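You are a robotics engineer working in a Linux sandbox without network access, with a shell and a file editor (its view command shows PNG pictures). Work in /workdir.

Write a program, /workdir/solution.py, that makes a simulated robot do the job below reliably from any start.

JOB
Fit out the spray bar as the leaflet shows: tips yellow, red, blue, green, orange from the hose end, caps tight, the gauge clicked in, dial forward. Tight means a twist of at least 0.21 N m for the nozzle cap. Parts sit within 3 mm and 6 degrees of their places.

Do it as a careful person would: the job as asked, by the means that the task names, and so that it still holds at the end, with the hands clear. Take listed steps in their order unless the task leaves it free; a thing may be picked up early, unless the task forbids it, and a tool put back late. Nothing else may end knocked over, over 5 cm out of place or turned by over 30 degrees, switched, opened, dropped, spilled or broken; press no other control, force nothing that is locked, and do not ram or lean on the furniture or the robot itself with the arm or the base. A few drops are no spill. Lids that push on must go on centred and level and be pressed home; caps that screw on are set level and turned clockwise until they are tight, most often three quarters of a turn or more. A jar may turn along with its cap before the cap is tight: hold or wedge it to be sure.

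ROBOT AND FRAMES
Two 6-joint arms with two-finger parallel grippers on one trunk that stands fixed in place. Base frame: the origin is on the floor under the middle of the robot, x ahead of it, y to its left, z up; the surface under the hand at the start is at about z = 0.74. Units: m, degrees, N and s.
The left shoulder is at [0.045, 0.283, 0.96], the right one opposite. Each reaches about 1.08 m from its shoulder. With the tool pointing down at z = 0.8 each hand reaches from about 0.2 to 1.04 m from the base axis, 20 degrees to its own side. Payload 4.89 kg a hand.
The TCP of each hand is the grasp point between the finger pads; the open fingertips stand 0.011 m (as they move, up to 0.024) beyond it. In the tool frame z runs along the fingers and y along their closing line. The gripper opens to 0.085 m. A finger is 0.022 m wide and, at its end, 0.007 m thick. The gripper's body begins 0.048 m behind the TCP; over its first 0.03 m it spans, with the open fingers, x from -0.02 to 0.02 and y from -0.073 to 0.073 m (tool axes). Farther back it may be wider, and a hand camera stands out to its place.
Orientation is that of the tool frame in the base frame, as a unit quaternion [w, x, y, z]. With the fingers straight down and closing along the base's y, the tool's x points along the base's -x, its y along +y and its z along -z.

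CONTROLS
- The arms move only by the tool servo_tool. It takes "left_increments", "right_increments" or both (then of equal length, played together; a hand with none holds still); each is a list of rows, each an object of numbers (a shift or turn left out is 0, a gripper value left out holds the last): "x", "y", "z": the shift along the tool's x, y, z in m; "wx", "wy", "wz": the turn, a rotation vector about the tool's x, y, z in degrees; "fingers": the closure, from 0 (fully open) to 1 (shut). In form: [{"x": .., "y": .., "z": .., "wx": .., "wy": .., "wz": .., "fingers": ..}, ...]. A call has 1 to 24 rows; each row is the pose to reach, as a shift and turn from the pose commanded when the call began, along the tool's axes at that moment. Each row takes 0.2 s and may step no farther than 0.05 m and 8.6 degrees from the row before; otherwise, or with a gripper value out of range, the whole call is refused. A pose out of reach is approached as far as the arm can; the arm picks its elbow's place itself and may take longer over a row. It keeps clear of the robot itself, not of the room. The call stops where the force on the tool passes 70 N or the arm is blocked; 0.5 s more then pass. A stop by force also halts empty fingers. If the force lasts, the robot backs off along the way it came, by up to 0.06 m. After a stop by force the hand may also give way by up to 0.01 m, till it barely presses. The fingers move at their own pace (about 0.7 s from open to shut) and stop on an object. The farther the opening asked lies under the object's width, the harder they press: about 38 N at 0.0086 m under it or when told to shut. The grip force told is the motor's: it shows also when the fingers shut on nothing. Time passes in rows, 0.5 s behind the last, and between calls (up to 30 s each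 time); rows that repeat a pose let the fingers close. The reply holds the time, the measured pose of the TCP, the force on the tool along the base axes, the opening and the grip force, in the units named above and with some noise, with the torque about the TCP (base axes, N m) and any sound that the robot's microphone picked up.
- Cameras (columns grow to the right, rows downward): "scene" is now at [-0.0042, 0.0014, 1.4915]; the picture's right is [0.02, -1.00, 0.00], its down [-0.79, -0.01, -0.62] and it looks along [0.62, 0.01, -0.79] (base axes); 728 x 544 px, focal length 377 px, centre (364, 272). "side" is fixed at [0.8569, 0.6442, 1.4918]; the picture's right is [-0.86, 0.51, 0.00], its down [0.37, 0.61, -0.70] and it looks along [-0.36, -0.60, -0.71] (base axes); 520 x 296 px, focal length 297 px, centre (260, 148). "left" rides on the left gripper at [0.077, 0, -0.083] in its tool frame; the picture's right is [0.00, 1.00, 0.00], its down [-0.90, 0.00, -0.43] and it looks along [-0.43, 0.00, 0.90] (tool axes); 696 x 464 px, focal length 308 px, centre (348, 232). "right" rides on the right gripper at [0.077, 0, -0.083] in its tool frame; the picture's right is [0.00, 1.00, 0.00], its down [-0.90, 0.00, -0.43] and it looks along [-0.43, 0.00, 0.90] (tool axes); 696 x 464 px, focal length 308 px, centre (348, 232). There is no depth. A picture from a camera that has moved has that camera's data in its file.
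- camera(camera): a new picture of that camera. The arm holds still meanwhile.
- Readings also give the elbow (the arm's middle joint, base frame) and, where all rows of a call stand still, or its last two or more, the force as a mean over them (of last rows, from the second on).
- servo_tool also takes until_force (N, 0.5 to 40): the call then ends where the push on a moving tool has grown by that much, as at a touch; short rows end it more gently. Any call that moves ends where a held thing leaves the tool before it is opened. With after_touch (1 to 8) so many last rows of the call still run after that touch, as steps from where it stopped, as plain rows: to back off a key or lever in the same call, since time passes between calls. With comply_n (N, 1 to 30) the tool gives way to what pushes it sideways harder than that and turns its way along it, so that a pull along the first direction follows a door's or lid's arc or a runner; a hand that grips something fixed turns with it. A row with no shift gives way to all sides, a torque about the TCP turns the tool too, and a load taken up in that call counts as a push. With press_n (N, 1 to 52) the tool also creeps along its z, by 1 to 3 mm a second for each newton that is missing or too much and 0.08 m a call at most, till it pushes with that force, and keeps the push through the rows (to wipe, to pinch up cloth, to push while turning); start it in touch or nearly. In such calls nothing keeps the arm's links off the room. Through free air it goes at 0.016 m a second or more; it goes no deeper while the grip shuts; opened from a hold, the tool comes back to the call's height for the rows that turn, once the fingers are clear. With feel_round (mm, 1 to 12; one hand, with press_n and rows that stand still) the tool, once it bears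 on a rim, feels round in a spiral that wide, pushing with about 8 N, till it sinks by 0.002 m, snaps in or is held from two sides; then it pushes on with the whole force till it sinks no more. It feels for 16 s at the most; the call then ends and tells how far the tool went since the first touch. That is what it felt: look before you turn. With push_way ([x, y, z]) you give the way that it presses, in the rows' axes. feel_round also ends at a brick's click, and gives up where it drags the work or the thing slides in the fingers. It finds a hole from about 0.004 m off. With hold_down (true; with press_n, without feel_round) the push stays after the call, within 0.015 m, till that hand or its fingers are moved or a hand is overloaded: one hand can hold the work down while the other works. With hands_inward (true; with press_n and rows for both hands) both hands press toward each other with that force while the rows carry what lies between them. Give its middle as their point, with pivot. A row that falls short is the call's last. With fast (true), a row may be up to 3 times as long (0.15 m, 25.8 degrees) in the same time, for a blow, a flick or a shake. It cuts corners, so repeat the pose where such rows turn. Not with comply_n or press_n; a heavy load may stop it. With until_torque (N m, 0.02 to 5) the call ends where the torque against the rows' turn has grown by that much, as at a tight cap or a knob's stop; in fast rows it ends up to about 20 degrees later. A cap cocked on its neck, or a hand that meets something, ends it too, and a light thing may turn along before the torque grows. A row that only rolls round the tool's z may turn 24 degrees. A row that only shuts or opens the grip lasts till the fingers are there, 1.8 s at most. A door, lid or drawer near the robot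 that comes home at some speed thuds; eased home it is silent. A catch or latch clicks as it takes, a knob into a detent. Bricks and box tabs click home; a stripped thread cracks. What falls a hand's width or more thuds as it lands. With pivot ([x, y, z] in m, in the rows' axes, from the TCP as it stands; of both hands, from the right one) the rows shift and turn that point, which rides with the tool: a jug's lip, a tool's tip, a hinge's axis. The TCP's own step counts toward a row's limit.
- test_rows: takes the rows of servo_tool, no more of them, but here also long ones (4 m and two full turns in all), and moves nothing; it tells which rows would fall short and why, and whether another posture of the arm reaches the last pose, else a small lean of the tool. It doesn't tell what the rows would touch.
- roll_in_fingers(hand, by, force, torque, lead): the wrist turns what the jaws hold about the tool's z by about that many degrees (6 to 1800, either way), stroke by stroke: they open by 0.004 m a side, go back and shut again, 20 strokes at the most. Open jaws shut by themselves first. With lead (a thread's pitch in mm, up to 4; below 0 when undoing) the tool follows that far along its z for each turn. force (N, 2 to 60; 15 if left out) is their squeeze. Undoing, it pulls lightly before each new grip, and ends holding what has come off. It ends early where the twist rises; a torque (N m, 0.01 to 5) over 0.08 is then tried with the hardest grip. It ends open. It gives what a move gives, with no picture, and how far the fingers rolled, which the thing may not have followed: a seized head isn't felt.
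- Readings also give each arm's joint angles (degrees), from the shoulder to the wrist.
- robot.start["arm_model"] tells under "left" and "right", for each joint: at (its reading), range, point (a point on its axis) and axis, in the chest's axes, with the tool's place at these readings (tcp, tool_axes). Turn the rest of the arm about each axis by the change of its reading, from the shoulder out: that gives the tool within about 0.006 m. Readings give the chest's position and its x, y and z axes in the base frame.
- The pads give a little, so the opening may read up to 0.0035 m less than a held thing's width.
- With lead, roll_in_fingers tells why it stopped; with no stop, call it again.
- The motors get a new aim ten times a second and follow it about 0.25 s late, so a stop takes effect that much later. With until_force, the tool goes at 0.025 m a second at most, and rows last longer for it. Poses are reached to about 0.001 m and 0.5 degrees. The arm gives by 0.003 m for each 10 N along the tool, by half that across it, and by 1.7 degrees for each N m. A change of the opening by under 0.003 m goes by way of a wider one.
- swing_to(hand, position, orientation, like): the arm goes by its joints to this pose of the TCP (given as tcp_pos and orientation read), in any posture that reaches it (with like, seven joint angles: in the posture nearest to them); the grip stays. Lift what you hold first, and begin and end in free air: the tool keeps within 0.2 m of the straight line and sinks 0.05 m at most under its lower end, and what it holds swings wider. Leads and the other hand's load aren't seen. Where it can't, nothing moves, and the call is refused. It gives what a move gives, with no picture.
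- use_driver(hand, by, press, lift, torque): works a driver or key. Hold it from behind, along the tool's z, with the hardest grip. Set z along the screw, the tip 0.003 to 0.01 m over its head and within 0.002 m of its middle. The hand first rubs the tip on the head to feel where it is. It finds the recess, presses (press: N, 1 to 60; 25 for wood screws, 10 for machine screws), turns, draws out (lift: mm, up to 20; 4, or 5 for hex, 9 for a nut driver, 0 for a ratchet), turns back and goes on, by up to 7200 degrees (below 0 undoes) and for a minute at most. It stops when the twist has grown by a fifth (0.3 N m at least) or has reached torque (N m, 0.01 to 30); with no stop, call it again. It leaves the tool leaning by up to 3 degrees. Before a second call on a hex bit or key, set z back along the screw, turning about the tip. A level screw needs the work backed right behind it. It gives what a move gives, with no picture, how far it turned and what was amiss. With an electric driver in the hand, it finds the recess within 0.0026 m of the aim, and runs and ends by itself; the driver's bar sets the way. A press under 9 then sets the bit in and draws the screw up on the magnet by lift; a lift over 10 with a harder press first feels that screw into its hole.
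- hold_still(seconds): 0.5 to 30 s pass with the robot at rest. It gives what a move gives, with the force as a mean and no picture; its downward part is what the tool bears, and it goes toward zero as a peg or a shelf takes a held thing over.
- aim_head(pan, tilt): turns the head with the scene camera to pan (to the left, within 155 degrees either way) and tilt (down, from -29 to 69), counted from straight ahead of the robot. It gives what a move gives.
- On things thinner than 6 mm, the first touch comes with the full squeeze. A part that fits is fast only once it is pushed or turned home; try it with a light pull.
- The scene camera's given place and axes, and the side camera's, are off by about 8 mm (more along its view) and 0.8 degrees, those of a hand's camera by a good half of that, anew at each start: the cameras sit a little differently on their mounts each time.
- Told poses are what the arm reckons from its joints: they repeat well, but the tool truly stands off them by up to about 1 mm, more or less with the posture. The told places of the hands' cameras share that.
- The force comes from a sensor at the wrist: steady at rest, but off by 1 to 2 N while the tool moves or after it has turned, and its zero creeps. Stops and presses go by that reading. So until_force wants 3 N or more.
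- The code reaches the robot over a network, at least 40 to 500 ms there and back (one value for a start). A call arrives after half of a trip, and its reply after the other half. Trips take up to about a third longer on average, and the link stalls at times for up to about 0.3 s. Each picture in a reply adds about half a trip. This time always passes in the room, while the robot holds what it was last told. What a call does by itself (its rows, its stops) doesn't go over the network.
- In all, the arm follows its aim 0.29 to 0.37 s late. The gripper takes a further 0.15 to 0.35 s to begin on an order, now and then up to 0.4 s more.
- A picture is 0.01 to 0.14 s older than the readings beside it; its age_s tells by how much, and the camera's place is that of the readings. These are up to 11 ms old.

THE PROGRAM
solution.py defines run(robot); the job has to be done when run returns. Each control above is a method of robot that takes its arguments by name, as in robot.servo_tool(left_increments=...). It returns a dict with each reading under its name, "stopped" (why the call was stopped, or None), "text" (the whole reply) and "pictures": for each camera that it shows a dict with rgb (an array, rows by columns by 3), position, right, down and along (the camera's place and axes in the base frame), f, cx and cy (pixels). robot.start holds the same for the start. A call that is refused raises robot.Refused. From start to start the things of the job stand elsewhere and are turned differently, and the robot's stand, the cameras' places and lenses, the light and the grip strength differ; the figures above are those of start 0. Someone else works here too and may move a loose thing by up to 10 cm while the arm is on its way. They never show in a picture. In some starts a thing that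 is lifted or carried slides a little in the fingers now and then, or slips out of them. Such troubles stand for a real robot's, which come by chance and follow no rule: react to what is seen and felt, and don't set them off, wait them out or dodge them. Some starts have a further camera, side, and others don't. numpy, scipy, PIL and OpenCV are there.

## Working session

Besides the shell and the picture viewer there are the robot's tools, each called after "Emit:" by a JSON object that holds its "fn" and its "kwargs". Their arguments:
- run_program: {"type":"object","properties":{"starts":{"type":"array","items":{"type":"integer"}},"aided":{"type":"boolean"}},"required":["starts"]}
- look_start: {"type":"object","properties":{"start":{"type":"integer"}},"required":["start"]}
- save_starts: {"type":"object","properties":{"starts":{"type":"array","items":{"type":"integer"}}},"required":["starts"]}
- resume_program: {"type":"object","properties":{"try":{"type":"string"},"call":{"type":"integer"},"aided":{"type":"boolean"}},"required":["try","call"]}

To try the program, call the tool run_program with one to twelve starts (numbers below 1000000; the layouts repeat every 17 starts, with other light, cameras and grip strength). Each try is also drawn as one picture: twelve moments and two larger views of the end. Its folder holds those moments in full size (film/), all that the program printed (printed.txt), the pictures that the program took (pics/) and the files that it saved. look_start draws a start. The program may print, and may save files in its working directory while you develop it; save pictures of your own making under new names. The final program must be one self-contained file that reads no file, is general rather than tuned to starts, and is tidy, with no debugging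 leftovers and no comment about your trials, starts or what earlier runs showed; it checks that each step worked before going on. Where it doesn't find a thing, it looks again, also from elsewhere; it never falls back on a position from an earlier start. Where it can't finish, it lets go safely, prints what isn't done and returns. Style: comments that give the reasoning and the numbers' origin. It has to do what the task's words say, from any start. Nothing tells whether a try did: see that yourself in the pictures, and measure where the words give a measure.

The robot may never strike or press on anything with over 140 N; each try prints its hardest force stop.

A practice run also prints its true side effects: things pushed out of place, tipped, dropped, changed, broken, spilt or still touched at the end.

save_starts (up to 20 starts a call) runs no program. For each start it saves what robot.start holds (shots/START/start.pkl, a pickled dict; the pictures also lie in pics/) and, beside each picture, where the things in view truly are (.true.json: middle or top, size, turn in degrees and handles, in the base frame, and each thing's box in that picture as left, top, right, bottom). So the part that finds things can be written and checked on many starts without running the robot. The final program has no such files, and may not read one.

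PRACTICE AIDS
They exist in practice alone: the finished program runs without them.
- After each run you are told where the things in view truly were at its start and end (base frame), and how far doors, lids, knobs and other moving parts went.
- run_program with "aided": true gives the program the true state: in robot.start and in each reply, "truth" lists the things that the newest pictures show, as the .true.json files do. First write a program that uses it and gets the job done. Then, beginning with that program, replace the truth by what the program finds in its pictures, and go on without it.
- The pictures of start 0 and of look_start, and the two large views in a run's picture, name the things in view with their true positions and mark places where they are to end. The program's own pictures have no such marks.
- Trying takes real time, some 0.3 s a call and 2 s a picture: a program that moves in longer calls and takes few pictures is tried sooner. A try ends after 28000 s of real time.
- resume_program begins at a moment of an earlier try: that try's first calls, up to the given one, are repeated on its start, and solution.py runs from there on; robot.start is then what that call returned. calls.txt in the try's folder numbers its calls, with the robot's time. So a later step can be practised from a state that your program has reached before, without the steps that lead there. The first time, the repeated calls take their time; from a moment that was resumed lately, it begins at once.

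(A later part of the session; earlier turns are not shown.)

```bash
cd /workdir && cat src/30_world.py src/40_arm.py
```

```text
# ------------------------------------------------------------------------------ what is on the table

def find_leaflet(views, guess):
    """The leaflet's frame, from where paper borders on the table along its lower edge and its sides."""
    edge = [[x, 0, 0] for x in np.linspace(-0.19, 0.19, 10)]
    inward = [LEAFLET_SLOPE] * 10
    for side, up in itertools.product((-1, 1), np.linspace(0.03, 0.2, 5)):
        edge.append([0.21 * side, 0, 0] + up * LEAFLET_SLOPE)
        inward.append([-side, 0, 0])
    edge, inward = np.array(edge) + 5 * MM * UP, np.array(inward)
    papers = [cv2.blur(colour_maps(view.rgb, ["steel"]), (3, 3)) for view in views]
    found = guess
    for reach, step, yaws in ((0.3, 16 * MM, range(-20, 21, 4)), (15 * MM, 5 * MM, range(-3, 4)),
                              (6 * MM, 2 * MM, (-1, -0.5, 0, 0.5, 1))):
        steps = np.arange(-reach, reach + MM, step)
        tried = grid(steps, steps, [0], yaws).reshape(-1, 4)
        poses = level_pose(found.p + tried[:, :3], bearing(found.R[:, 0]) + tried[:, 3])
        inner, outer = (poses.out(edge + side * step * inward) for side in (1, -1))
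        scores = sum((view.sample(paper, inner) - view.sample(paper, outer))
                     * view.sample(view.open, inner) * view.sample(view.open, outer)
                     for view, paper in zip(views, papers)).sum(axis=1)
        found = poses[(scores - 5 * apart(poses.p, guess.p)).argmax()]
    return found


class Table:
    """The bar and the places filled on it, the leaflet, the wooden holders and the loose parts, as last seen."""

    def __init__(self, bar):
        self.bar, self.leaflet, self.things, self.filled = bar, bar @ Pose([0, 0.2, 0]), [], []
        self.ground = bar.out(grid(np.arange(-0.59, 0.69, SCAN_STEP), np.arange(-0.375, 0.375, SCAN_STEP), [0]))[:, :, 0]
        self.wood = np.zeros(self.ground.shape[:2], np.uint8)
        self.astray = {}  # the places whose parts have gone astray, and where each was last

    def reckon_from(self, bar):
        """Shift everything to where another arm, which sees the bar a few mm elsewhere, will find it."""
        shift, self.bar = bar.p - self.bar.p, bar
        self.ground, self.leaflet = self.ground + shift, self.leaflet.shifted(shift)
        for thing in self.things:
            thing.pose = thing.pose.shifted(shift)

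    def fixed_solids(self):
        return ([self.bar.out(solid) for solid in BAR_SOLIDS]
                + [solid for place in self.filled for solid in Thing(place.kind, self.bar @ place.home).solids()])

    def holds(self, points, margin=0.005):
        """Whether points lie over the table's top, which measures 1.3 by 0.8 m round the bar."""
        local = self.bar.into(points)
        return (np.abs(local[..., 0] - 0.05) < 0.65 - margin) & (np.abs(local[..., 1]) < 0.39 - margin)

    def holders(self):
        """Where the ground is covered by wood, sockets included."""
        return cv2.morphologyEx(self.wood, cv2.MORPH_CLOSE, disc(5))

    def wanted(self, kind):
        return sum(place.kind is kind and place not in self.filled for place in PLACES)

    def loose(self, kind):
        """The loose parts of a kind; if more were seen than there can be, those that matched best."""
        things = [thing for thing in self.things if thing.kind is kind]
        return sorted(things, key=lambda thing: -thing.match)[:self.wanted(kind)]

    def sights(self, views):
        sights = [(view, view.open.copy()) for view in views]
        for view, usable in sights:
            for solid in self.fixed_solids() + [self.leaflet.out(LEAFLET)]:
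                view.blot(usable, solid, 2)
        return sights

    def update(self, views, sought, centre=None, radius=np.inf):
        """Replace what is known round a centre, or everywhere, by what the views show of it."""
        def inside(points):
            return apart(points, self.bar.p if centre is None else centre) < radius

        def stays(thing):
            near = [view for view, _ in best_sights(sights, thing.middle)] if inside(thing.middle) else []
            return len(near) < 2 or fit_edges(near, thing.kind, thing.pose, np.ones(6))[1] > LEAST_MATCH

        if centre is None:
            self.leaflet = find_leaflet(views, self.leaflet)
        rows, columns = np.nonzero(inside(self.ground))
        if not len(rows):
            return
        window = np.s_[max(rows.min() - 8, 0):rows.max() + 9, max(columns.min() - 8, 0):columns.max() + 9]
        ground, sights = self.ground[window], self.sights(views)
        kept = list(filter(stays, self.things))
        strength, witnesses = scan(sights, ground)
        seen = inside(ground) & (witnesses[1] > 1.8)
        self.wood[window][seen] = cv2.morphologyEx((strength[1, ..., 0] > 0.68).astype(np.uint8), cv2.MORPH_OPEN,
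                                                   np.ones((3, 3)))[seen]
        missing = {kind: self.wanted(kind) - sum(thing.kind is kind and not inside(thing.middle) for thing in kept)
                   for kind in KINDS}
        found = [thing for thing in find_things(sights, ground, strength, self.holders()[window], missing, sought)
                 if self.holds(thing.middle)]
        # A thing that is seen again takes the place of the old one, unless it is now seen much less well.
        self.things = []
        for thing in sorted(found + kept, key=lambda thing: 0.15 * (thing in kept) - thing.match):
            if all(np.linalg.norm(thing.middle - other.middle) > 9 * MM for other in self.things):
                self.things.append(thing)
        self.things = [thing for thing in self.things
                       if thing.kind in SOCKETS or thing.match > SURE_MATCH or thing in self.loose(thing.kind)]


class Relief:
    """The height of all that is on the table but one thing, on a grid of 1 mm in the base frame."""

    CORNER, CELLS = np.array([0.1, -1.0]), (1100, 2000)

    def __init__(self, table, without=None):
        self.table, floor = table, table.bar.p[2]
        heights = np.full(self.CELLS, floor, np.float32)
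        heights[self.cells(table.ground[table.holders() > 0])] = floor + 12 * MM
        heights = cv2.dilate(heights, disc(2))
        solids = table.fixed_solids() + [table.bar.out(PLATE)]
        solids += [solid for thing in table.things if thing is not without for solid in thing.solids()]
        # The leaflet, a light card, is drawn as a staircase that stands 8 mm proud of it.
        solids += [table.leaflet.out(box([-220, 220], [y - 8, 165], [14 + 1.73 * y])) for y in range(0, 151, 5)]
        for solid in sorted(solids, key=lambda points: points[:, 2].max()):
            outline = cv2.convexHull(np.stack(self.cells(solid)[::-1], axis=-1))
            cv2.fillConvexPoly(heights, outline, float(max(solid[:, 2].max(), floor)))
        self.grown = {}  # the heights, spread sideways by so many mm
        for before, margin in itertools.pairwise((0, 1, 3, 6, 11)):
            heights = self.grown[margin] = cv2.dilate(heights, disc(margin - before))
        self.grown[70] = np.kron(cv2.dilate(heights[5::10, 5::10], disc(6)), np.ones((10, 10), np.float32))

    def cells(self, points):
        index = np.clip((points[..., :2] - self.CORNER) / MM + 0.5, 0, np.array(self.CELLS) - 1).astype(np.int32)
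        return index[..., 0], index[..., 1]

    def headroom(self, points, margin):
        """How far the lowest of some points is above whatever lies within a margin (mm) beside it."""
        return (points[..., 2] - self.grown[margin][self.cells(points)]).min(axis=-1)

    def crowding(self, tool, widths, joints):
        """The cost of how near the hand, at one or several poses, and the wrist's joints come to things."""
        fingers, rest = (tool.out(points) for points in hand_skins(*np.round(widths, 4)))
        cost = barred((self.headroom(fingers, 1) < 0.7 * MM) | (self.headroom(rest, 3) < 3 * MM)
                      | (self.headroom(joints, 70) < 68 * MM))  # the joints' housings are 58 mm in radius
        rest = rest - 6 * MM * UP
        for points, margin, price in ((fingers, 3, 1.8), (fingers, 6, 0.8), (fingers, 11, 0.4), (rest, 6, 4), (rest, 11, 1)):
            cost = cost + price * (self.headroom(points, margin) < 0)
        return cost

    def free_spot(self, near, allowed):
        """A spot of the bare table with up to 9 cm of room round it, and close to a point if there is a choice."""
        ground = self.table.ground
        bare = (self.grown[3][self.cells(ground)] < ground[..., 2] + 3 * MM) & self.table.holds(ground, 0.05)
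        room = cv2.distanceTransform(bare.astype(np.uint8), cv2.DIST_L2, 5) * SCAN_STEP
        cost = 0.1 * apart(ground, near) - np.minimum(room, 0.09) + barred(~allowed(ground))
        return np.r_[ground.reshape(-1, 3)[cost.argmin(), :2], self.table.bar.p[2]]
# -------------------------------------------------------------------------------------------- arms

class Setback(Exception):
    """A step has not gone as it should."""


# The arm's links as its model gives them: upper arm, forearm, the wrist's two offsets, wrist to TCP.
UPPER_ARM, FOREARM, WRIST_ASIDE, WRIST_ON, HAND_LENGTH = 0.425, 0.392, 0.127, 0.1, 0.242
POINTING_DOWN, POINTING_LEVEL = [0, -10, 0, 125, 115, 90, 0], [0, -10, 0, 125, 25, -90, 0]  # angles of the joints
ROW_SHIFT, ROW_TURN = 0.045, 8.0  # a little under what one row may step
SETTLED = 0.65 * MM  # the arm comes to rest on a grid of 1 mm


class Arm:
    """One arm: its readings, its kinematics and its moves.

    The wrist is mostly in the posture in which it starts. To point the tool level and forward it is flipped
    to its other posture, because a joint would otherwise hang 0.1 m under the tool and meet the table.
    """

    def __init__(self, robot, side):
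        self.robot, self.side, self.sign = robot, side, 1 if side == "left" else -1
        self.base = np.array(robot.start["chest position"]) + robot.start["arm_model"][side]["point"][0]
        self.mount, self.bar = np.zeros(6), None  # the camera's mount, and the bar as this arm reckons
        self.offsets = []  # of the tool as the pictures tell it from the tool as the readings tell it
        self.load, self.pinch = None, None  # the part held, with its pose in the tool frame, and the opening on it
        self.sounds = []
        self.read(robot.start)

    def read(self, reply):
        w, x, y, z = reply[self.side + "_orientation"]
        self.reading = Pose(reply[self.side + "_tcp_pos"], Rotation.from_quat([x, y, z, w]).as_matrix())
        self.width, self.force = reply[self.side + "_width"], np.array(reply[self.side + "_contact_force"])
        self.joints = reply[self.side + "_joint angles"]
        self.flipped = self.joints[5] < 0
        self.sounds += [str(reply["heard"])] if reply.get("heard") else []
        LOG["t"] = reply["time"]  #DEV
        if reply["stopped"] or reply.get("heard"): log("     .", (reply["stopped"] or "")[:60], reply.get("heard"), self.pose.p, self.force, self.width)  #DEV
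        if self.load and self.width < 4 * MM:
            raise Setback(f"the {self.load.kind.name} has slipped out of the fingers")
        return reply

    @property
    def pose(self):
        return self.reading.shifted(np.median(self.offsets, axis=0) if self.offsets else 0)

    def posture(self, tool, flipped=False):
        """For one or several poses of the tool: a cost of the posture, the last joint's angle, the wrist's joints."""
        along = tool.R[..., 2]
        last = tool.p - HAND_LENGTH * along
        aside = np.degrees(np.arcsin(np.minimum(1, WRIST_ASIDE / apart(last, self.base))))
        out = heading(bearing(last - self.base) + self.sign * aside)
        left = np.cross(UP, out)
        link = unit(np.cross(along, left) + 1e-9) * (-1 if flipped else 1)
        middle = last - WRIST_ON * link
        first = middle + self.sign * WRIST_ASIDE * left
        far, high = np.sum((first - self.base) * out, -1), first[..., 2] - self.base[2]
        elbow = np.arccos(np.clip((far ** 2 + high ** 2 - UPPER_ARM ** 2 - FOREARM ** 2) / (2 * UPPER_ARM * FOREARM), -1, 1))
        shoulder = np.arctan2(far, high) - np.arctan2(FOREARM * np.sin(elbow), UPPER_ARM + FOREARM * np.cos(elbow))
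        nod = np.degrees(shoulder + elbow + np.arctan2(link[..., 2], np.sum(link * out, -1)))
        roll = np.degrees(np.arctan2(np.sum(link * tool.R[..., 1], -1), -np.sum(link * tool.R[..., 0], -1)))
        # The joints keep some degrees inside their ranges, and the elbow and the wrist off their dead points.
        cost = barred((np.abs(np.degrees(elbow) - 86) > 68) | (far < 0.1) | (np.abs(wrap(nod - 103)) > 152)
                      | (np.abs(angle_between(along, left) - 90) > 68) | (np.abs(roll) > 167))
        return (cost + 0.3 * (roll / 180) ** 2 + ramp(np.degrees(elbow), 45, 15), roll,
                np.stack([first, middle, last], axis=-2))

    def reaches(self, points):
        """Whether the tool, pointing down, reaches points of the table with ease."""
        return np.abs(apart(points, self.base) - 0.6) < 0.2

    def within_reach(self, tool):
        """A pose, drawn in or pushed out from the arm's base as little as will bring it within reach."""
        steps = np.array(sorted(np.arange(-0.9, 0.3, 0.005), key=abs))
        tried = tool.shifted(np.outer(steps, heading(bearing(tool.p - self.base))))
        return tried[np.isfinite(self.posture(tried, self.flipped)[0]).argmax()]

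    def rolled(self, tool, roll):
        """One or several poses, turned about the tool's z so that the last joint has a given angle."""
        return tool @ level_pose([0, 0, 0], roll - self.posture(tool, self.flipped)[1])

    def line(self, start, goal, step=ROW_SHIFT, turn_step=ROW_TURN):
        """Poses a row apart along a straight line, with the last joint turning evenly within its range."""
        ends = [np.r_[tool.p, turn_between(-UP, tool.R[:, 2]), self.posture(tool, self.flipped)[1]]
                for tool in (start, goal)]
        for count in range(int(np.linalg.norm(goal.p - start.p) / step) + 1, 400):
            x = np.linspace(*ends, count + 1)
            poses = self.rolled(Pose(x[:, :3], tool_axes(0, x[:, 3:6])), x[:, 6])
            if np.linalg.norm(turn_vector((poses[:-1].inverse() @ poses[1:]).R), axis=1).max() <= turn_step:
                return poses[1:]
        raise Setback(f"the {self.side} wrist would pass its dead point")

    def servo(self, rows, **options):
        return self.read(self.robot.servo_tool(**{self.side + "_increments": rows}, **options))

    def follow(self, poses, **options):
        steps = self.pose.inverse() @ poses
        return self.servo([dict(zip(("x", "y", "z", "wx", "wy", "wz"), row))
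                           for row in np.c_[steps.p, turn_vector(steps.R)].tolist()], **options)

    def go(self, goal, step=ROW_SHIFT, **options):
        """Move along a straight line till the goal or a stop; returns the last reply."""
        turn_step, most = ROW_TURN, 22  # so many rows turn by less than the half turn that a row can tell
        if not options and not self.load and np.linalg.norm(turn_vector(self.pose.R.T @ goal.R)) > 40:
            turn_step, most, options = 2 * ROW_TURN, 11, {"fast": True}  # an empty hand may turn briskly
        for _ in range(12):
            poses = self.line(self.pose, goal, step, turn_step)
            reply = self.follow(poses[:most], **options)
            if reply["stopped"] or len(poses.p) <= most:
                break
        return reply

    def move(self, goal, within=4 * MM):
        """Move through free air, and correct the move if it ends off the goal."""
        for _ in range(3):
            stopped = self.go(goal)["stopped"]
            if stopped:
                raise Setback(f"the {self.side} arm was stopped: {stopped}")
            if np.abs(self.pose.p - goal.p).max() < within:
                break
        if np.linalg.norm(self.pose.p - goal.p) > 8 * MM:
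            raise Setback(f"the {self.side} arm fell short of a pose")

    def feel(self, goal, step=MM, force=5):
        """Move slowly till the goal or a touch; returns whether it touched."""
        for _ in range(3):
            if self.go(goal, step, until_force=force)["stopped"]:
                return True
            if np.abs(self.pose.p - goal.p).max() < SETTLED:
                break
        return False

    def travel(self, goal, relief):
        """Move up, across and down, high enough for the hand and its load to clear everything."""
        body = np.concatenate([*hand_skins(round(self.width, 3)), *(self.load.solids() if self.load else [])])
        lower, upper = sorted((self.pose.p[2], goal.p[2]))
        for height in np.arange(lower, max(upper, TABLE_Z + 0.4) + 0.02, 0.015):
            ends = [self.within_reach(tool.shifted(max(0, height - tool.p[2]) * UP)) for tool in (self.pose, goal)]
            across = self.line(*ends, 15 * MM)
            if (relief.headroom(np.r_[ends[0].out(body)[None], across.out(body)], 11).min() > 12 * MM
                    and relief.headroom(self.posture(across, self.flipped)[2], 70).min() > 75 * MM
                    and across.out(body)[..., 2].min() > TABLE_Z + 0.085):  # over any part that may have been moved
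                break
        else:
            raise Setback(f"the {self.side} arm has no free way")
        for tool in ends:
            if apart(self.pose.p, goal.p) + np.abs(self.pose.R - goal.R).max() > 0.012:
                if np.linalg.norm(tool.p - self.pose.p) + np.abs(tool.R - self.pose.R).max() > 0.003:
                    self.move(tool)
        if np.linalg.norm(goal.p - self.pose.p) > 3 * MM:
            self.move(goal)

    def hover(self, tool, relief):
        """Travel to a pose to look from, or as near to it as the reach and the things there allow."""
        for rise in np.arange(0, 0.25, 0.015):
            goal = self.within_reach(tool.shifted(rise * UP))
            joints = self.posture(goal, self.flipped)[2]
            if relief.crowding(goal.shifted(-0.015 * UP), [self.width, FULL_OPENING], joints) == 0:
                break
        self.travel(goal, relief)

    def tool_at(self, joints):
        """The tool's pose at given angles of the joints, from the robot's own model of the arm."""
        start = self.robot.start
        model = start["arm_model"][self.side]
        pose = Pose(start["chest position"], np.transpose(start["chest axes"]))
        for point, axis, at, angle in zip(model["point"], model["axis"], model["at"], joints):
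            pose = pose @ Pose(point, turn(np.multiply(axis, angle - at))) @ Pose(point).inverse()
        return pose @ Pose(model["tcp"], np.transpose(model["tool_axes"]))

    def flip(self, flipped, relief):
        """Bring the wrist into one of its two postures, by turning two of its joints evenly before the shoulder."""
        if flipped == self.flipped:
            return
        joints = np.linspace(POINTING_DOWN, POINTING_LEVEL, 34)[::1 if flipped else -1]
        path = stacked([self.tool_at(angles) for angles in joints])
        self.travel(path[0], relief)
        load, self.load = self.load, None  # a part that slips out is missed only when the wrist is over
        for _ in range(6):
            done = np.abs(joints[:, 5] - self.joints[5]).argmin() + 1
            if done < len(joints):
                self.follow(path[done:done + 11])
        self.load = load
        log("   flip", self.joints)  #DEV
        if flipped != self.flipped:
            raise Setback(f"the {self.side} wrist did not swing over")

    def grip(self, width):
        return self.servo([{"fingers": float(np.clip(1 - width / FULL_OPENING, 0, 1))}])

    def look(self):
        reply = self.robot.camera(camera=self.side)
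        view = View(reply["pictures"][self.side], self.mount, self.width)
        view.truth = reply.get("truth"); COUNT[0] += 1; view.n = COUNT[0]; LOG["views"][view.n] = (self.side, self.width, self.mount)  #DEV
        self.offsets.append(view.tool.p - self.reading.p)
        return view
```

```bash
cd /workdir && cat src/45_plan.py src/50_handling.py
```

```text
# ------------------------------------------------------------------------------------ choosing grips

class Grip:
    """A way to hold a part: the tool's pose in the part's frame, the point between the pads, the width there."""

    def __init__(self, kind, tool, point, width, cost):
        self.tool, self.point, self.width, self.cost = tool, point, width, cost
        span = min(2 * np.abs(tool.into(kind.hull)[:, 1]).max(), width + 7 * MM)
        # Openings with their costs: a roomy one, a tight one, and one that only clears the part at the pinch.
        self.openings = (span + 10 * MM, 0), (span + 4.5 * MM, 0.7), (width + 4 * MM, 1.5)


def pinches_of(kind):
    """Where the pads can bear on a part.

    Each pinch is told by the point between the pads, the width there and the depths to which the pads may pass
    that point (all in mm), by the turns that take the part's y to the closing line and its z against the
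    tool's, and by a cost.
    """
    def pitched(closing, pitches=range(0, 360, 6), sides=(0, 180)):
        return [closing @ turn([0, pitch, 0]) @ turn([0, 0, side]) for pitch in pitches for side in sides]

    def endwise(slant, cost):
        """From end to end, or from corner to corner, which friction holds within some 15 degrees."""
        along = kind.hull @ turn([slant, 0, 0])[:, 1] / MM
        ends = [kind.hull[np.abs(along - end) < 0.01].mean(axis=0) / MM for end in (along.min(), along.max())]
        pitches = [90] if slant == 90 else [-102, -90, -78, 78, 90, 102]
        return np.mean(ends, axis=0), np.ptp(along), (5, 3), pitched(turn([slant, 0, 0]), pitches), cost

    across = pitched(np.eye(3), sides=[0])
    if kind is GAUGE:  # by its faces, or by its rim
        return [(47 * UP, 22, (10, 3), pitched(np.eye(3)), 0)] + [
            (47 * UP, 50, (8, 5, 2), pitched(turn([0, slant, 0]) @ turn([0, 0, 90])), 1.5 + abs(slant) / 30)
            for slant in range(-45, 46, 15)]
    if kind is STRAINER:  # by its flange, or by its mesh
        return [(27 * UP, 18, (6, 4.5), across, 0), (12 * UP, 10.8, (5, 3.5), across, 0.5),
                endwise(90, 1), endwise(76, 2), endwise(63, 1.5), endwise(50, 2)]
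    if kind is CAP:
        return [(10 * UP, 31, (6.5, 4), across, 0), endwise(90, 1)]
    return [(16 * UP, 11.8, (5.5, 4, 2.7), across, 0), (5.2 * UP, 18, (6, 4), across, 1.5),  # a tip's body, its flange
            endwise(90, 2), endwise(49, 2.5)]


@functools.cache
def grips_of(kind):
    """All ways to hold a kind of part, with costs that favour a deep hold in the middle of the pads."""
    grips = []
    for point, width, depths, turns, cost in pinches_of(kind):
        tip = fingertip(width * MM) / MM
        # The pads must miss, by 1.5 mm, whatever of the part is wider than the pinch.
        pads = grid(np.arange(-12.5, 13), [-width / 2 - 0.5, width / 2 + 0.5], tip + np.arange(1.5, -38, -1.5)) * MM
        for R, (rank, depth), aside in itertools.product(turns, enumerate(depths), (0, -4, 4)):
            tool = Pose(point * MM, R @ TOOL_DOWN) @ Pose([-aside * MM, 0, (depth - tip) * MM])
            if not any(drum.contains(tool.out(pads), 0).any() for drum in kind.drums):
                grips.append(Grip(kind, tool, point * MM, width * MM, cost + 0.4 * rank ** 2 + 0.3 * bool(aside)))
    return grips


def way_out(tool):
    """The steepest direction in which open fingers can leave a part without brushing it."""
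    return unit(UP - tool.R[2, 1] * tool.R[:, 1])


class Stance:
    """How the hand stands to take a part or to let it go."""

    def __init__(self, cost, tool, opening, flipped, part):
        self.cost, self.tool, self.opening, self.flipped, self.part = cost, tool, opening, flipped, part


class Stances:
    """The hand's stances for every grip of a kind of part at each of some poses of it."""

    def __init__(self, arm, kind, poses, costs, flipped=False, steepest_pinch=22):
        self.arm, self.poses, self.flipped, self.grips = arm, poses, flipped, grips_of(kind)
        self.tools = poses[None] @ stacked([grip.tool for grip in self.grips])[:, None]
        lean = angle_between(self.tools.R[..., 2], -UP)
        # A part that lies free would be knocked over or scooped by pads that close on a slope.
        slope = np.abs(angle_between(self.tools.R[..., 1], UP) - 90)
        self.costs = costs + 3 * (slope / steepest_pinch) ** 2 + barred(slope > steepest_pinch)
        if flipped:
            self.costs += 2.5 + ((lean - 85) / 20) ** 2 + barred(np.abs(lean - 80) > 13)
        else:
            self.costs += (lean / 36) ** 2 + barred(lean > 65)
        able = np.isfinite(self.costs)
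        for rise in (0, 0.06):
            self.costs[able] += arm.posture(self.tools[able].shifted(rise * UP), flipped)[0] / 2

    def best(self, index, relief, openings):
        """The cheapest stance for one of the grips with its first few openings, counting what is in the way."""
        able, grip = np.isfinite(self.costs[index]), self.grips[index]
        tools = self.tools[index][able]
        joints = self.arm.posture(tools, self.flipped)[2]
        costs = self.costs[index][able] + [relief.crowding(tools, (grip.width, opening), joints) + price
                                           for opening, price in grip.openings[:openings]]
        i, j = np.unravel_index(costs.argmin(), costs.shape)
        return Stance(costs[i, j], tools[j], grip.openings[i][0], self.flipped, self.poses[able][j])


DETOUR = 8  # the cost of setting a part down and picking it up again


class Plan:
    """A grip with the stances in which a thing is taken and let go; the place is None if it is only set down."""

    def __init__(self, arm, grip, take, leave, place):
        self.arm, self.grip, self.take, self.leave, self.place = arm, grip, take, leave, place
        self.cost = grip.cost + take.cost + leave.cost + (0 if place else DETOUR)


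def spun(kind, poses, costs, step=10):
    """Poses with their costs, each repeated for every spin about the part's axis that leaves the part alike."""
    spins = [level_pose([0, 0, 0], yaw) for yaw in (range(0, 360, step) if kind.round else [0])]
    return stacked([pose @ spin for pose in poses for spin in spins]), np.repeat(costs, len(spins))


def cheapest_plan(arm, thing, relief, endings, place):
    """Obstacles only add to a cost, so grips are tried in the order of their costs without them."""
    takes = Stances(arm, thing.kind, *spun(thing.kind, [thing.pose], [0.0], 10 if thing.pose.R[2, 2] > 0.8 else 5))
    for tool in thing.tried:  # what has failed once is likely to fail again
        takes.costs += 2 * ramp(np.abs(takes.tools.R[..., 1] @ tool.R[:, 1]) * (takes.tools.R[..., 2] @ tool.R[:, 2]), 0.9, 1)
    least = np.array([grip.cost for grip in takes.grips]) + takes.costs.min(axis=1) + (0 if place else DETOUR)
    least = least + [leaves.costs.min(axis=1) for leaves in endings]
    best = None
    for ending, index in zip(*np.unravel_index(least.argsort(axis=None), least.shape)):
        if least[ending, index] >= (best.cost if best else np.inf):
            break
        take = takes.best(index, relief, 3)
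        if np.isfinite(take.cost):
            plan = Plan(arm, takes.grips[index], take, endings[ending].best(index, relief, 2), place)
            if plan.cost < (best.cost if best else np.inf):
                best = plan
    return best


def plan_fitting(arm, thing, place, relief):
    # A strainer is held by its flange, which ends flush with the neck, so it is let go a little high.
    drops = np.array([5.5, 8, 11, 14] if thing.kind is STRAINER else [0])
    goals = spun(thing.kind, [(arm.bar @ place.home).shifted(drop * MM * UP) for drop in drops], (drops / 11) ** 2)
    return cheapest_plan(arm, thing, relief,
                         [Stances(arm, thing.kind, *goals, flipped, 50) for flipped in (False, True)], place)


def plan_setting_down(arm, thing, spot, relief):
    """A plan to bring a thing to a free spot, upright if that can be done and else on its side or back."""
    kind, poses, costs = thing.kind, [], []
    for R in kind.attitudes(90):
        upright = R[2, 2] > 0.99
        if upright or abs(R[2, 2]) < 0.3 and R[2, 1] < 0.5:
            poses.append(kind.resting(R, spot))
            costs.append(0.0 if upright else 4.0)
    return cheapest_plan(arm, thing, relief, [Stances(arm, kind, *spun(kind, poses, costs))], None)
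# ---------------------------------------------------------------------------------- handling parts

LEAST_SHARE = 0.35  # of a part's edges, 0.5 to 0.8 are found where it is there, and under 0.25 where it is not


def take(plan, thing, table):
    """Pick a thing up as planned, after a last look from just above it."""
    arm, stance, grip, kind = plan.arm, plan.take, plan.grip, thing.kind
    thing.tried.append(stance.tool)
    arm.grip(stance.opening)
    arm.travel(stance.tool.shifted(0.04 * way_out(stance.tool)), Relief(table))
    pose, share = find_near([arm.look()], kind, stance.part, level_shifts(4 * MM), (1, 1, 0.1, 0.1, 0.1, 0.1))
    log("   pregrasp", mm(pose.p - stance.part.p), round(share, 2))  #DEV
    if share < LEAST_SHARE or apart(pose.p, stance.part.p) > 3 * MM:
        if len(thing.tried) == 1:
            raise Setback(f"the {kind.name} is no longer where it was seen")
        pose = stance.part  # two rounds of close views that agree outweigh this one
    goal = pose @ grip.tool
    arm.move(goal.shifted(0.035 * way_out(stance.tool)), SETTLED)
    fingers = hand_skins(round(grip.width, 3))[0]
    gap = stance.tool.out(fingers)[:, 2].min() - table.bar.p[2]
    if gap > 2 * MM:
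        arm.feel(goal, 3 * MM)
    elif not arm.feel(goal.shifted(3 * MM * UP), 3 * MM):
        # A flat part needs all the depth there is, so the fingertips feel for the table.
        arm.feel(goal.shifted(-1.5 * MM * UP), 0.5 * MM, 3)
    if arm.pose.p[2] > goal.p[2] + 2 * MM:
        raise Setback(f"a finger met something beside the {kind.name}")
    arm.grip(0)
    log("   gripped", mm(arm.width), mm(arm.pose.p - goal.p), arm.force)  #DEV
    if abs(arm.width - grip.width) > 3 * MM:
        arm.grip(stance.opening)
        raise Setback(f"the fingers did not close on the {kind.name} as planned")
    held, arm.pinch = arm.pose.inverse() @ pose, arm.width
    arm.load = Thing(kind, held.shifted([0, -held.out(grip.point)[1], 0]))  # the pads centre it between them
    if arm.go(arm.pose.shifted(0.03 * way_out(stance.tool)), 5 * MM, until_force=15)["stopped"]:
        arm.load = None
        arm.grip(stance.opening)
        raise Setback(f"the {kind.name} did not come up freely")
    table.things.remove(thing)


def let_go(arm, opening):
    """Open the fingers and rise clear; returns the part as it was left."""
    left, arm.load = Thing(arm.load.kind, arm.pose @ arm.load.pose), None
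    arm.grip(opening)
    arm.move(arm.pose.shifted(0.04 * way_out(arm.pose)))
    return left


def set_down(arm, R, spot, opening, table):
    """Lower the load on a spot of the table, with the tool turned by R, till it touches."""
    load = np.concatenate(arm.load.solids()) @ R.T
    goal = Pose(spot - R @ arm.load.middle * [1, 1, 0] - load[:, 2].min() * UP, R)
    relief = Relief(table)
    arm.flip(False, relief)
    arm.travel(goal.shifted(0.03 * UP), relief)
    if not arm.feel(goal.shifted(5 * MM * UP), 3 * MM):
        arm.feel(goal.shifted(-8 * MM * UP), 0.7 * MM, 3)
    table.things.append(let_go(arm, opening))


def look_at_place(arm, place, over, relief):
    """Look at a place from either side of a pose over it; returns the views in which hand and load don't hide it."""
    sights = []
    aside, rise = 0.07 if arm.flipped or place.kind is GAUGE else 0.045, 0 if arm.flipped else 0.025
    for side in (-1, 1):
        arm.hover(over.shifted(over.R @ [0, aside * side, -0.075] * [1, 1, 0] + rise * UP), relief)
        view = arm.look()
        for solid in arm.load.solids() if arm.load else []:
            view.blot(view.open, view.tool.out(solid), 3)
        sights.append((view, view.open))
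    return [view for view, _ in best_sights(sights, arm.bar.out(place.home.p + place.depth * UP))]


def find_fitted(place, views, bar):
    """The part as the views show it in or close by its place."""
    kind = place.kind
    seen, _ = match_poses([(view, view.open) for view in views], kind, [bar @ place.home], level_shifts(2 * MM))
    pose, share = fit_edges(views, kind, seen.pose, (2, 2, 2, 0.5, 0.5, 8))
    return Thing(kind, faced_right(views, pose) if kind is GAUGE else pose, (seen.match + share) / 2)


def is_home(place, views, bar):
    """Whether the views show the part in its place, within the 3 mm and 6 degrees that are allowed."""
    home, top, seen = bar @ place.home, place.kind.height * UP, find_fitted(place, views, bar)
    off = home.into(seen.pose.out(top)) - top
    turned = 0 if place.kind.round else angle_between(seen.pose.R[:, 0], home.R[:, 0])
    log("   home?", place.name, round(seen.match, 2), mm(off), round(turned, 1))  #DEV
    return seen.match > 0.4 and np.abs(off).max() < 2.8 * MM and turned < 5


def find_load(arm):
    """Measure how the load sits between the pads.

    One camera can't tell how a part has slid, only that it has. Such a part is set down and taken afresh.
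    """
    view, kind, before = arm.look(), arm.load.kind, arm.load.pose
    shifts = np.outer(np.arange(-8, 8.1, 0.5) * MM, view.tool.R[:, 0])
    pose, share = find_near([view], kind, view.tool @ before, shifts, (2, 0.4, 0.2, 1, 1, 1), view.tool.R)
    held = view.tool.inverse() @ pose
    log("   held", mm(held.p - before.p), np.round(turn_vector(held.R @ before.R.T), 1), round(share, 2), mm(arm.width))  #DEV
    # A cap may settle from its ribs onto its flats; on any other part the opening stays as it is.
    if (share < LEAST_SHARE or np.linalg.norm(held.p - before.p) > 2.4 * MM
            or abs(arm.width - arm.pinch) > (2.8 if kind is CAP else 1.2) * MM):
        raise Setback(f"the {kind.name} has slid in the fingers")
    arm.load.pose = held


def held_over(arm, R, foot):
    """The tool's pose, turned by R, that has the load's foot on a point."""
    return Pose(foot - R @ arm.load.pose.p, R)


def holds_fast(arm):
    """Whether the load stays where it is under a pull of 3 N."""
    return arm.feel(arm.pose.shifted(4 * MM * UP), 0.4 * MM, 3)


# A part goes in from 1.2 mm off. These offsets (mm) are tried in turn, along the pads and across them.
SEARCH = [(0, 0), (1.7, 0), (-1.7, 0), (0.8, 1.4), (-0.8, -1.4), (-0.8, 1.4), (0.8, -1.4), (3.4, 0), (-3.4, 0)]


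def insert(plan, home):
    """Lower the load into its place, lifting it and trying next to that wherever it lands on a rim."""
    arm, place, R = plan.arm, plan.place, plan.leave.tool.R
    across = unit(R[:, 1] * [1, 1, 0])
    rim = home + place.depth * UP
    # A strainer drops the last stretch by itself; the others are lowered till they bear.
    if place.kind is STRAINER:
        lowest, enough = plan.leave.part.p[2], place.depth - 6 * MM
    else:
        lowest, enough = home[2] - 6 * MM, MM if place.kind is CAP else place.depth / 2
    force = 8 if place.kind in (CAP, GAUGE) else 5
    for offset in SEARCH:
        foot = rim + np.array(offset) @ [np.cross(UP, across), across] * MM
        arm.move(held_over(arm, R, foot + 0.02 * UP))
        find_load(arm)
        arm.move(held_over(arm, R, foot + 4 * MM * UP), SETTLED)
        if not arm.feel(held_over(arm, R, foot - 5 * MM * UP), MM, force):
            arm.feel(held_over(arm, R, np.r_[foot[:2], lowest]), 1.5 * MM, force)
        short = arm.pose.out(arm.load.pose.p)[2] - home[2]
        log("   insert", offset, mm(arm.pose.out(arm.load.pose.p) - home), arm.force)  #DEV
        # A cap on the neck's rim is only 2 mm higher than on its thread, but the thread holds it.
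        if short < enough or place.kind is CAP and short < 6.5 * MM and holds_fast(arm):
            return
        arm.move(arm.pose.shifted((place.depth + 5 * MM - short) * UP))
    raise Setback(f"the {place.kind.name} would not go in")


def click_in(arm):
    """Push the gauge home and try it with a light pull. Its catch takes at 4 N and lets go at 5 to 6 N."""
    if not any("snap" in sound for sound in arm.sounds):
        arm.feel(arm.pose.shifted(-10 * MM * UP), force=12)
    pushed, holds = arm.pose, holds_fast(arm)
    log("   pull", holds, mm(arm.pose.p - pushed.p), arm.force, arm.sounds)  #DEV
    arm.feel(pushed.shifted(-6 * MM * UP), force=8)
    if not ("snap" in arm.sounds[-1] if arm.sounds else holds):
        raise Setback("the gauge has not clicked in")


def tighten(arm, foot, relief):
    """Screw down the cap that rests on its thread with its foot on a point."""
    goal = arm.rolled(Pose(foot + (3.5 * MM + fingertip(31 * MM)) * UP, TOOL_DOWN), 0)
    arm.grip(44 * MM)
    arm.travel(goal.shifted(0.03 * UP), relief)
    if arm.feel(goal, 3 * MM):
        raise Setback("a finger met the cap")
    # The thread has a pitch of 2 mm and runs for three turns. 0.32 N m is half as much again as is asked for;
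    # should the pads slip before that, 0.26 N m will do.
    rolled, stopped = 0, None
    for _ in range(5):
        reply = arm.read(arm.robot.roll_in_fingers(hand=arm.side, by=max(1300 - rolled, 360), force=15, lead=2,
                                                   torque=0.32 if rolled < 1250 else 0.26))
        log("   roll", reply["fingers rolled"], reply["strokes"], mm(arm.pose.p - goal.p), reply[arm.side + "_moment"], mm(arm.width))  #DEV
        rolled, stopped = rolled + reply["fingers rolled"], reply["stopped"]
        if stopped:
            break
    arm.move(arm.pose.shifted(0.04 * UP))
    if "torque asked for" not in str(stopped):
        raise Setback("the cap did not come tight")


def fit(plan, table):
    """Carry the load to its place, measure both, put it in and see that it is home."""
    arm, place, relief = plan.arm, plan.place, Relief(table)
    home = arm.bar.out(place.home.p)
    over = held_over(arm, plan.leave.tool.R, home + (place.depth + 0.02) * UP)
    arm.flip(plan.leave.flipped, relief)
    views = look_at_place(arm, place, over, relief)
    if not views:
        raise Setback("the place could not be seen past the hand")
    if place.beneath and not is_home(place.beneath, views, arm.bar):
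        table.filled.remove(place.beneath)
        table.astray[place.beneath] = home
        raise Setback(f"{place.beneath.name} is not seen to be home")
    # The arm errs differently in each posture, and its camera with it, so the place is measured in this one.
    expected = arm.bar @ place.landmark.pose
    seen, share = find_near(views, place.landmark.kind, expected, level_shifts(3 * MM), (2, 2, 0.7, 0.1, 0.1, 0.1))
    log("   landmark", mm(seen.p - expected.p), round(share, 2))  #DEV
    if share > LEAST_SHARE:
        # A tip has a millimetre of play, which is more than the arm errs by in its usual posture.
        home += (seen.p - expected.p) * (0.5 * arm.flipped if place.kind is CAP else 1)
    arm.sounds.clear()
    insert(plan, home)
    if place.kind is GAUGE:
        click_in(arm)
    let_go(arm, plan.leave.opening)
    views = look_at_place(arm, place, over, relief)
    if not (views and is_home(place, views, arm.bar)):
        table.astray[place] = home
        raise Setback(f"{place.name} is not seen to be home")
    table.filled.append(place)
    arm.flip(False, Relief(table))
```

```bash
cd /workdir && cat src/60_job.py; cat dev/droptest.py; cat build.sh; cat dev/none.py
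```

```text
# ----------------------------------------------------------------------------------------- the job

TRIES = 12  # for each place; a part that has to be turned over takes two or three of them


class Job:
    """One arm works at a time, while the other waits at the side."""

    def __init__(self, robot):
        self.robot, self.arms = robot, [Arm(robot, "left"), Arm(robot, "right")]
        self.arm, self.table, self.plan, self.surveys = self.arms[0], None, None, 0
        self.tries, self.tight = dict.fromkeys(PLACES, 0), []

    def park(self, arm):
        aside = Pose([0.45, 0.58 * arm.sign, 1.1], TOOL_DOWN)
        if np.linalg.norm(arm.pose.p - aside.p) < 0.02:
            return
        if self.table:
            relief = Relief(self.table)
            arm.flip(False, relief)
            arm.travel(aside, relief)
        else:
            arm.move(aside)

    def hand_over(self, arm):
        if arm is not self.arm:
            self.park(self.arm)
        self.arm = arm
        if self.table:
            self.table.reckon_from(arm.bar)

    def find_bar(self, arm):
        """Measure the bar and the mount of the arm's camera; returns the views that it took."""
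        bar = self.arms[0].bar
        for aim in (None, (0, 50), (15, 55), (-15, 55), (0, 42), (30, 50), (-30, 50)):
            if aim:
                self.park(arm)
                self.robot.aim_head(pan=aim[0], tilt=aim[1])
            if aim or not bar:
                bar = find_bar_roughly(View(self.robot.camera(camera="scene")["pictures"]["scene"]))
            if not bar:
                continue
            # Turning and leaning the hand tells an error of the mount from an error of the bar's place.
            target, views = bar.out([0.04 - 0.06 * arm.sign, 0, NECK_TOP]), []
            for yaw, lean, distance in ((0, 0, 0.24), (80, 0, 0.22), (0, 20, 0.22),
                                        (-90, 25, 0.24), (-90, 0, 0.22), (-160, 0, 0.24)):
                R = tool_axes(yaw * arm.sign, [-lean * arm.sign, 0, 0])
                arm.go(Pose(target - R @ CAMERA.out([0, 0, distance]), R))
                views.append(arm.look())
            mount, bar, error = calibrate(views, bar) or (None, None, np.inf)
            log("calibrated", arm.side, mount, bar and bar.p, error)  #DEV
            if error < 0.5:
                arm.mount, arm.bar = mount, bar
                LOG[arm.side] = dict(mount=mount, bar=(bar.p, bar.R))  #DEV
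                return views
        raise Setback("the bar was not found")

    def sweep(self, arm):
        """Views of an arm's half of the table from above the leaflet's height, from new places each time."""
        yaw = (0, -70, 70)[self.surveys % 3] * arm.sign
        R, views = tool_axes(yaw), []
        arm.move(arm.within_reach(arm.pose.shifted(max(0, TABLE_Z + 0.25 - arm.pose.p[2]) * UP)))
        arm.grip(FULL_OPENING)
        for out, ys in ((0.11, (0.09, -0.03, -0.16, -0.29)), (0.33, (-0.29, -0.16, -0.03, 0.09))):
            for y in ys:
                tool = arm.within_reach(Pose(arm.bar.out([0.04 - out * arm.sign, y, 0.33]) - R @ CAMERA_AT, R))
                if self.table:
                    arm.hover(tool, Relief(self.table))
                else:
                    arm.move(tool)
                views.append(arm.look())
        return views

    def survey(self, sought=None):
        """Look over the whole table with both hands."""
        views = []
        for arm in sorted(self.arms, key=lambda arm: arm is not self.arm):
            self.hand_over(arm)
            views += [] if arm.bar else self.find_bar(arm)
            views += self.sweep(arm)
        self.surveys += 1
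        self.table = self.table or Table(self.arm.bar)
        self.table.update(views, sought)
        log("survey", [(t.kind.name[:3], round(float(t.match), 2)) for t in self.table.things if t.kind not in SOCKETS])  #DEV

    def look_round(self, spot):
        """Close views of a spot from four sides."""
        arm, relief, views = self.arm, Relief(self.table), []
        over = Pose(np.r_[spot[:2], max(TABLE_Z + 0.135, spot[2] + 0.1)], TOOL_DOWN)
        for roll in np.array([135, 45, -45, -135]) * (1 if arm.posture(arm.pose)[1] > 0 else -1):
            arm.hover(arm.rolled(over, roll) @ Pose([0.055, 0, 0]), relief)
            if not views:
                arm.grip(FULL_OPENING)
            views.append(arm.look())
        return views

    def inspect(self, thing):
        """Look closely at where a thing was; returns it as it is now."""
        table, views = self.table, self.look_round(thing.middle)
        table.things.remove(thing)
        for radius in (0.08, 0.2):
            if thing.middle[2] > TABLE_Z + 0.06:
                self.find_perched(thing.kind, thing.pose.p, views)
            else:
                table.update(views, thing.kind, thing.middle, radius)
            found = min(table.loose(thing.kind), key=lambda other: apart(other.middle, thing.middle), default=None)
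            if found: log("   inspect", radius, mm(found.middle - thing.middle), "at", mm(found.middle), "tilt", round(angle_between(found.pose.R[:, 2], UP)), round(found.match, 2))  #DEV
            if found and apart(found.middle, thing.middle) < 0.03:
                found.tried = thing.tried if apart(found.middle, thing.middle) < 2 * MM else []
                return found
        raise Setback(f"the {thing.kind.name} is no longer where it was seen")

    def find_perched(self, kind, foot, views):
        """Look for a part that rests up on the bar near a point, and note it as loose."""
        thing = identify([(view, view.open) for view in views], kind, foot)
        log("   perched", kind.name, mm(thing.pose.p - foot), round(angle_between(thing.pose.R[:, 2], UP)), thing.match)  #DEV
        if thing.match > LEAST_MATCH + 0.1 * (kind is CAP):  # a neck is as black as a cap
            self.table.things.append(thing)

    def trace(self, place, last_seen):
        """Look for a part that has gone astray: in its place, on it, and round where it was last."""
        home = self.table.bar.out(place.home.p)
        if apart(home, last_seen) < 0.08:
            self.hand_over(min(self.arms, key=lambda arm: apart(arm.base, home)))
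        views = self.look_round(home if apart(home, last_seen) < 0.08 else last_seen * [1, 1, 0])
        self.table.update(views, place.kind, last_seen, 0.22)
        if apart(home, last_seen) < 0.08:
            if place.kind is not GAUGE and is_home(place, views, self.table.bar):  # a gauge is to be felt home
                self.table.filled.append(place)
            else:
                self.find_perched(place.kind, home, views)

    def choose_plan(self, arms, thing, place):
        """The best way to fit a thing, or else to bring it to where it can be fitted from; None if there is neither."""
        relief, plans = Relief(self.table, thing), []
        for arm in arms if place else []:
            if not any(plan.cost < 2 for plan in plans):
                plans += filter(None, [plan_fitting(arm, thing, place, relief)])
        if not any(plan.cost < DETOUR for plan in plans):
            spot = relief.free_spot(thing.middle, lambda p: self.arms[0].reaches(p) & self.arms[1].reaches(p))
            plans += filter(None, [plan_setting_down(arm, thing, spot, relief) for arm in arms])
        return min(plans, key=lambda plan: plan.cost, default=None)

    def choose_thing(self, place):
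        """The part to go for, with a plan. If all that fit are hemmed in, it is a neighbour to be cleared away."""
        # The places are filled from the hose end on, so the part nearest to that end has the shortest way.
        fitting = sorted(self.table.loose(place.kind), key=lambda thing: self.table.bar.into(thing.middle)[0])
        neighbours = [other for kind in KINDS if kind is not place.kind for other in self.table.loose(kind)
                      if any(apart(other.middle, thing.middle) < 0.05 for thing in fitting)]
        for thing in fitting + neighbours:
            between = (thing.middle + self.table.bar.out(place.home.p)) / 2
            plan = self.choose_plan(sorted(self.arms, key=lambda arm: apart(arm.base, between)), thing,
                                    place if thing in fitting else None)
            if plan:
                return thing, plan
        self.tries[place] += 2
        self.survey(place.kind)
        raise Setback(f"no {place.kind.name} was at hand, so the table was looked over again")

    def fasten(self, place):
        """Tighten a cap, with the arm at work unless that would be nearly stretched out."""
        home = self.table.bar.out(place.home.p)
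        self.hand_over(min(self.arms, key=lambda arm: max(apart(arm.base, home), 0.8) - 0.01 * (arm is self.arm)))
        tighten(self.arm, self.table.bar.out(place.home.p), Relief(self.table))
        self.tight.append(place)

    def work_on(self, place):
        """Make one move towards filling a place: fit a part, or set it down where it is easier to take."""
        log("==", place.name)  #DEV
        if place in self.table.astray:
            return self.trace(place, self.table.astray.pop(place))
        if place in self.table.filled:
            return self.fasten(place)
        thing, plan = self.choose_thing(place)
        self.hand_over(plan.arm)
        thing = self.inspect(thing)
        plan = self.plan = self.choose_plan([self.arm], thing, place if thing.kind is place.kind else None)
        if not plan:
            raise Setback(f"there is no room for the fingers round the {thing.kind.name}")
        g = plan.grip; q = g.tool.into(g.point); p = plan; log(f"   plan {p.arm.side} c{p.cost:.1f} w{g.width*1000:.0f} o{q[0]*1000:.0f} d{(fingertip(g.width)-q[2])*1000:.1f} take c{p.take.cost:.1f} lean{angle_between(p.take.tool.R[:,2],-UP):.0f} op{p.take.opening*1000:.0f} leave c{p.leave.cost:.1f} lean{angle_between(p.leave.tool.R[:,2],-UP):.0f}{' FLIP'*p.leave.flipped}{' DOWN'*(not p.place)}")  #DEV
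        take(plan, thing, self.table)
        if plan.place:
            fit(plan, self.table)
        else:
            spot = np.r_[plan.leave.part.out(thing.kind.middle)[:2], self.table.bar.p[2]]
            set_down(self.arm, plan.leave.tool.R, spot, plan.leave.opening, self.table)

    def recover(self, place):
        """After a setback: rise clear, and set down whatever is still held the way it was picked up."""
        arm, table = self.arm, self.table
        for _ in range(4):
            try:
                if arm.load and arm.width < 4 * MM:
                    arm.load, table.astray[place] = None, arm.pose.p
                arm.move(arm.within_reach(arm.pose.shifted(0.045 * way_out(arm.pose))))
                if arm.load:
                    taken = self.plan.take.tool
                    spot = Relief(table).free_spot(taken.p, arm.reaches)
                    R = turn((bearing(spot - arm.base) - bearing(taken.p - arm.base)) * UP) @ taken.R
                    set_down(arm, R, spot, self.plan.grip.openings[0][0], table)
                arm.flip(False, Relief(table))
                return
            except (Setback, self.robot.Refused) as setback:
                print(f"While getting clear: {setback}")

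    def places_left(self):
        filled = self.table.filled if self.table else []
        return [place for place in PLACES if place not in (self.tight if place.kind is CAP else filled)]

    def fit_out(self):
        for arm in self.arms:
            self.park(arm)
        self.survey()
        while ready := [place for place in self.places_left()
                        if self.tries[place] < TRIES and place.beneath not in self.places_left()]:
            self.tries[ready[0]] += 1
            if LOG["t"] > LIMIT: break  #DEV
            try:
                self.work_on(ready[0])
            except (Setback, self.robot.Refused) as setback:
                print(f"Setback with {ready[0].name}: {setback}")
                log("SETBACK", setback)  #DEV
                self.recover(ready[0])


def run(robot):
    job = Job(robot)
    for step in (job.fit_out, lambda: job.park(job.arm)):
        try:
            step()
        except (Setback, robot.Refused) as setback:
            print(f"Stopped: {setback}")
    left = job.places_left()
    print("Not done: " + ", ".join(place.name for place in left) if left else "The spray bar is fitted out.")
    log("END", len(left), time.process_time())  #DEV
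_take, _follow, _run, DROP = take, Arm.follow, run, {"in": -1, "n": 0}
def take(plan, thing, table):
    _take(plan, thing, table)
    rng = DROP["rng"]
    DROP["in"] = int(rng.integers(2, 7)) if rng.random() < (0.7 if thing.kind is GAUGE and not DROP.get("g") else 0.3) else -1
    DROP["g"] = thing.kind is GAUGE
def follow(self, poses, **options):
    if self.load and not options:
        DROP["in"] -= 1
        if DROP["in"] == 0:
            _follow(self, poses[:int(DROP["rng"].integers(1, len(poses.p) + 1))])
            log("DROP", self.load.kind.name, mm(self.pose.p), mm(self.bar.into(self.pose.p)))
            self.grip(self.width + 0.006); return self.grip(0)
    return _follow(self, poses, **options)
Arm.follow = follow
def tighten(*a): pass
LIMIT = 2300
def run(robot):
    DROP["rng"] = np.random.default_rng(int(np.asarray(robot.start["pictures"]["scene"]["rgb"]).sum()))
    _run(robot)
#!/bin/bash
# ./build.sh            final build (lines marked #DEV are left out)
# ./build.sh tail.py    development build
cd /workdir; python3 - "$@" <<'P'
import sys,glob
s='\n\n\n'.join(open(f).read().strip('\n') for f in sorted(glob.glob('src/*.py'))+sys.argv[1:])+'\n'
if not sys.argv[1:]: s=''.join(l for l in s.splitlines(True) if '#DEV' not in l)
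open('solution.py','w').write(s)
P
python3 -c "import solution"
```

```bash
cd /workdir && ./build.sh dev/none.py; cat dev/sb.sh dev/lg.sh; grep -n -i "force\|blocked" runs/027_start41/log.txt | grep -v "push on the tool" | head; cat runs/027_start41/printed.txt | tail -30
```

```text
#!/bin/bash
# setbacks with context: dev/sb.sh RUN [lines before]
for d in /workdir/runs/$1_start*; do echo "#### $d $(tail -1 $d/log.txt)"; python3 - $d ${2:-3} <<'P'
import sys
L=open(sys.argv[1]+'/log.txt').read().split('\n'); n=int(sys.argv[2]); last=-9
for i,l in enumerate(L):
    if 'SETBACK' in l and 'no way there' not in l and not ('cap on' in l and 'seen to be home' in l and 0):
        for j in range(max(last+1,i-n),i+1): print(' '.join(L[j].replace('stopped in row','row').replace('the force on the tool change','').split())[:170])
        last=i
P
done
#!/bin/bash
# dev/lg.sh RUNDIR from_s to_s
awk -v a=$2 -v b=$3 '{t=$1+0} t>=a&&t<=b' /workdir/runs/$1/log.txt | sed -e 's/stopped in row/row/; s/the force on the tool change[d]*//; s/  */ /g' | cut -c1-${4:-170}
50:382s v76      . stopped in row 9 (left hand): the force on the tool changed  None [0.6537 0.0095 0.8625] [ 0.2 -0.2  0.2] 0.0176
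70:551s v93      . stopped in row 10 (right hand): the force on the tool change None [ 0.4491 -0.1489  0.7667] [-0.5  0.2 -0.6] 0.0291
102:1010s v175      . stopped in row 3 (right hand): the force on the tool changed None [0.6646 0.1355 0.8545] [-0.4 -0.3  0.8] 0.012
113:1073s v185      . stopped in row 4 (left hand): the force on the tool changed  None [0.6644 0.0713 0.8548] [ 0.   0.3 -0.1] 0.012
125:1117s v195      . stopped in row 1 (left hand): the force on the tool passed i None [0.6647 0.0032 0.8652] [0.3 0.7 2.7] 0.0
151:1267s v219      . stopped in row 16 (left hand): the force on the tool changed None [0.6649 0.1358 0.8471] [ 0.6  0.1 -1. ] 0.0328
163:1319s v229      . stopped in row 16 (left hand): the force on the tool changed None [0.6647 0.0704 0.8473] [ 0.6  0.1 -0.4] 0.0317
175:1369s v239      . stopped in row 14 (left hand): the force on the tool changed None [0.6646 0.0055 0.8487] [-1.3  0.7  1. ] 0.0328
177:1370s v239      . stopped in row 2 (left hand): the force on the tool changed  None [0.6646 0.0055 0.8487] [-0.3 -0.1  0.1] 0.0328
188:1431s v249      . stopped in row 16 (right hand): the force on the tool change None [ 0.6656 -0.0592  0.8465] [0.1 0.5 1.1] 0.0333
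Setback with the strainer in neck 1: the fingers did not close on the strainer as planned
Setback with the strainer in neck 1: the strainer is no longer where it was seen
Setback with the strainer in neck 3: the strainer has slipped out of the fingers
Setback with the strainer in neck 4: the strainer has slipped out of the fingers
Setback with the strainer in neck 5: no strainer was at hand, so the table was looked over again
Setback with the strainer in neck 5: no strainer was at hand, so the table was looked over again
Setback with the strainer in neck 5: no strainer was at hand, so the table was looked over again
Setback with the strainer in neck 5: no strainer was at hand, so the table was looked over again
Setback with the blue tip on neck 3: the blue tip has slipped out of the fingers
While getting clear: the left arm was stopped: stopped in row 2 (left hand): the held thing left the tool; the commanded pose is now the measured one
Setback with the green tip on neck 4: the green tip has slipped out of the fingers
While getting clear: the right arm was stopped: stopped in row 1 (right hand): the held thing left the tool; the commanded pose is now the measured one
Not done: the strainer in neck 5, the orange tip on neck 5, the cap on neck 5
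```

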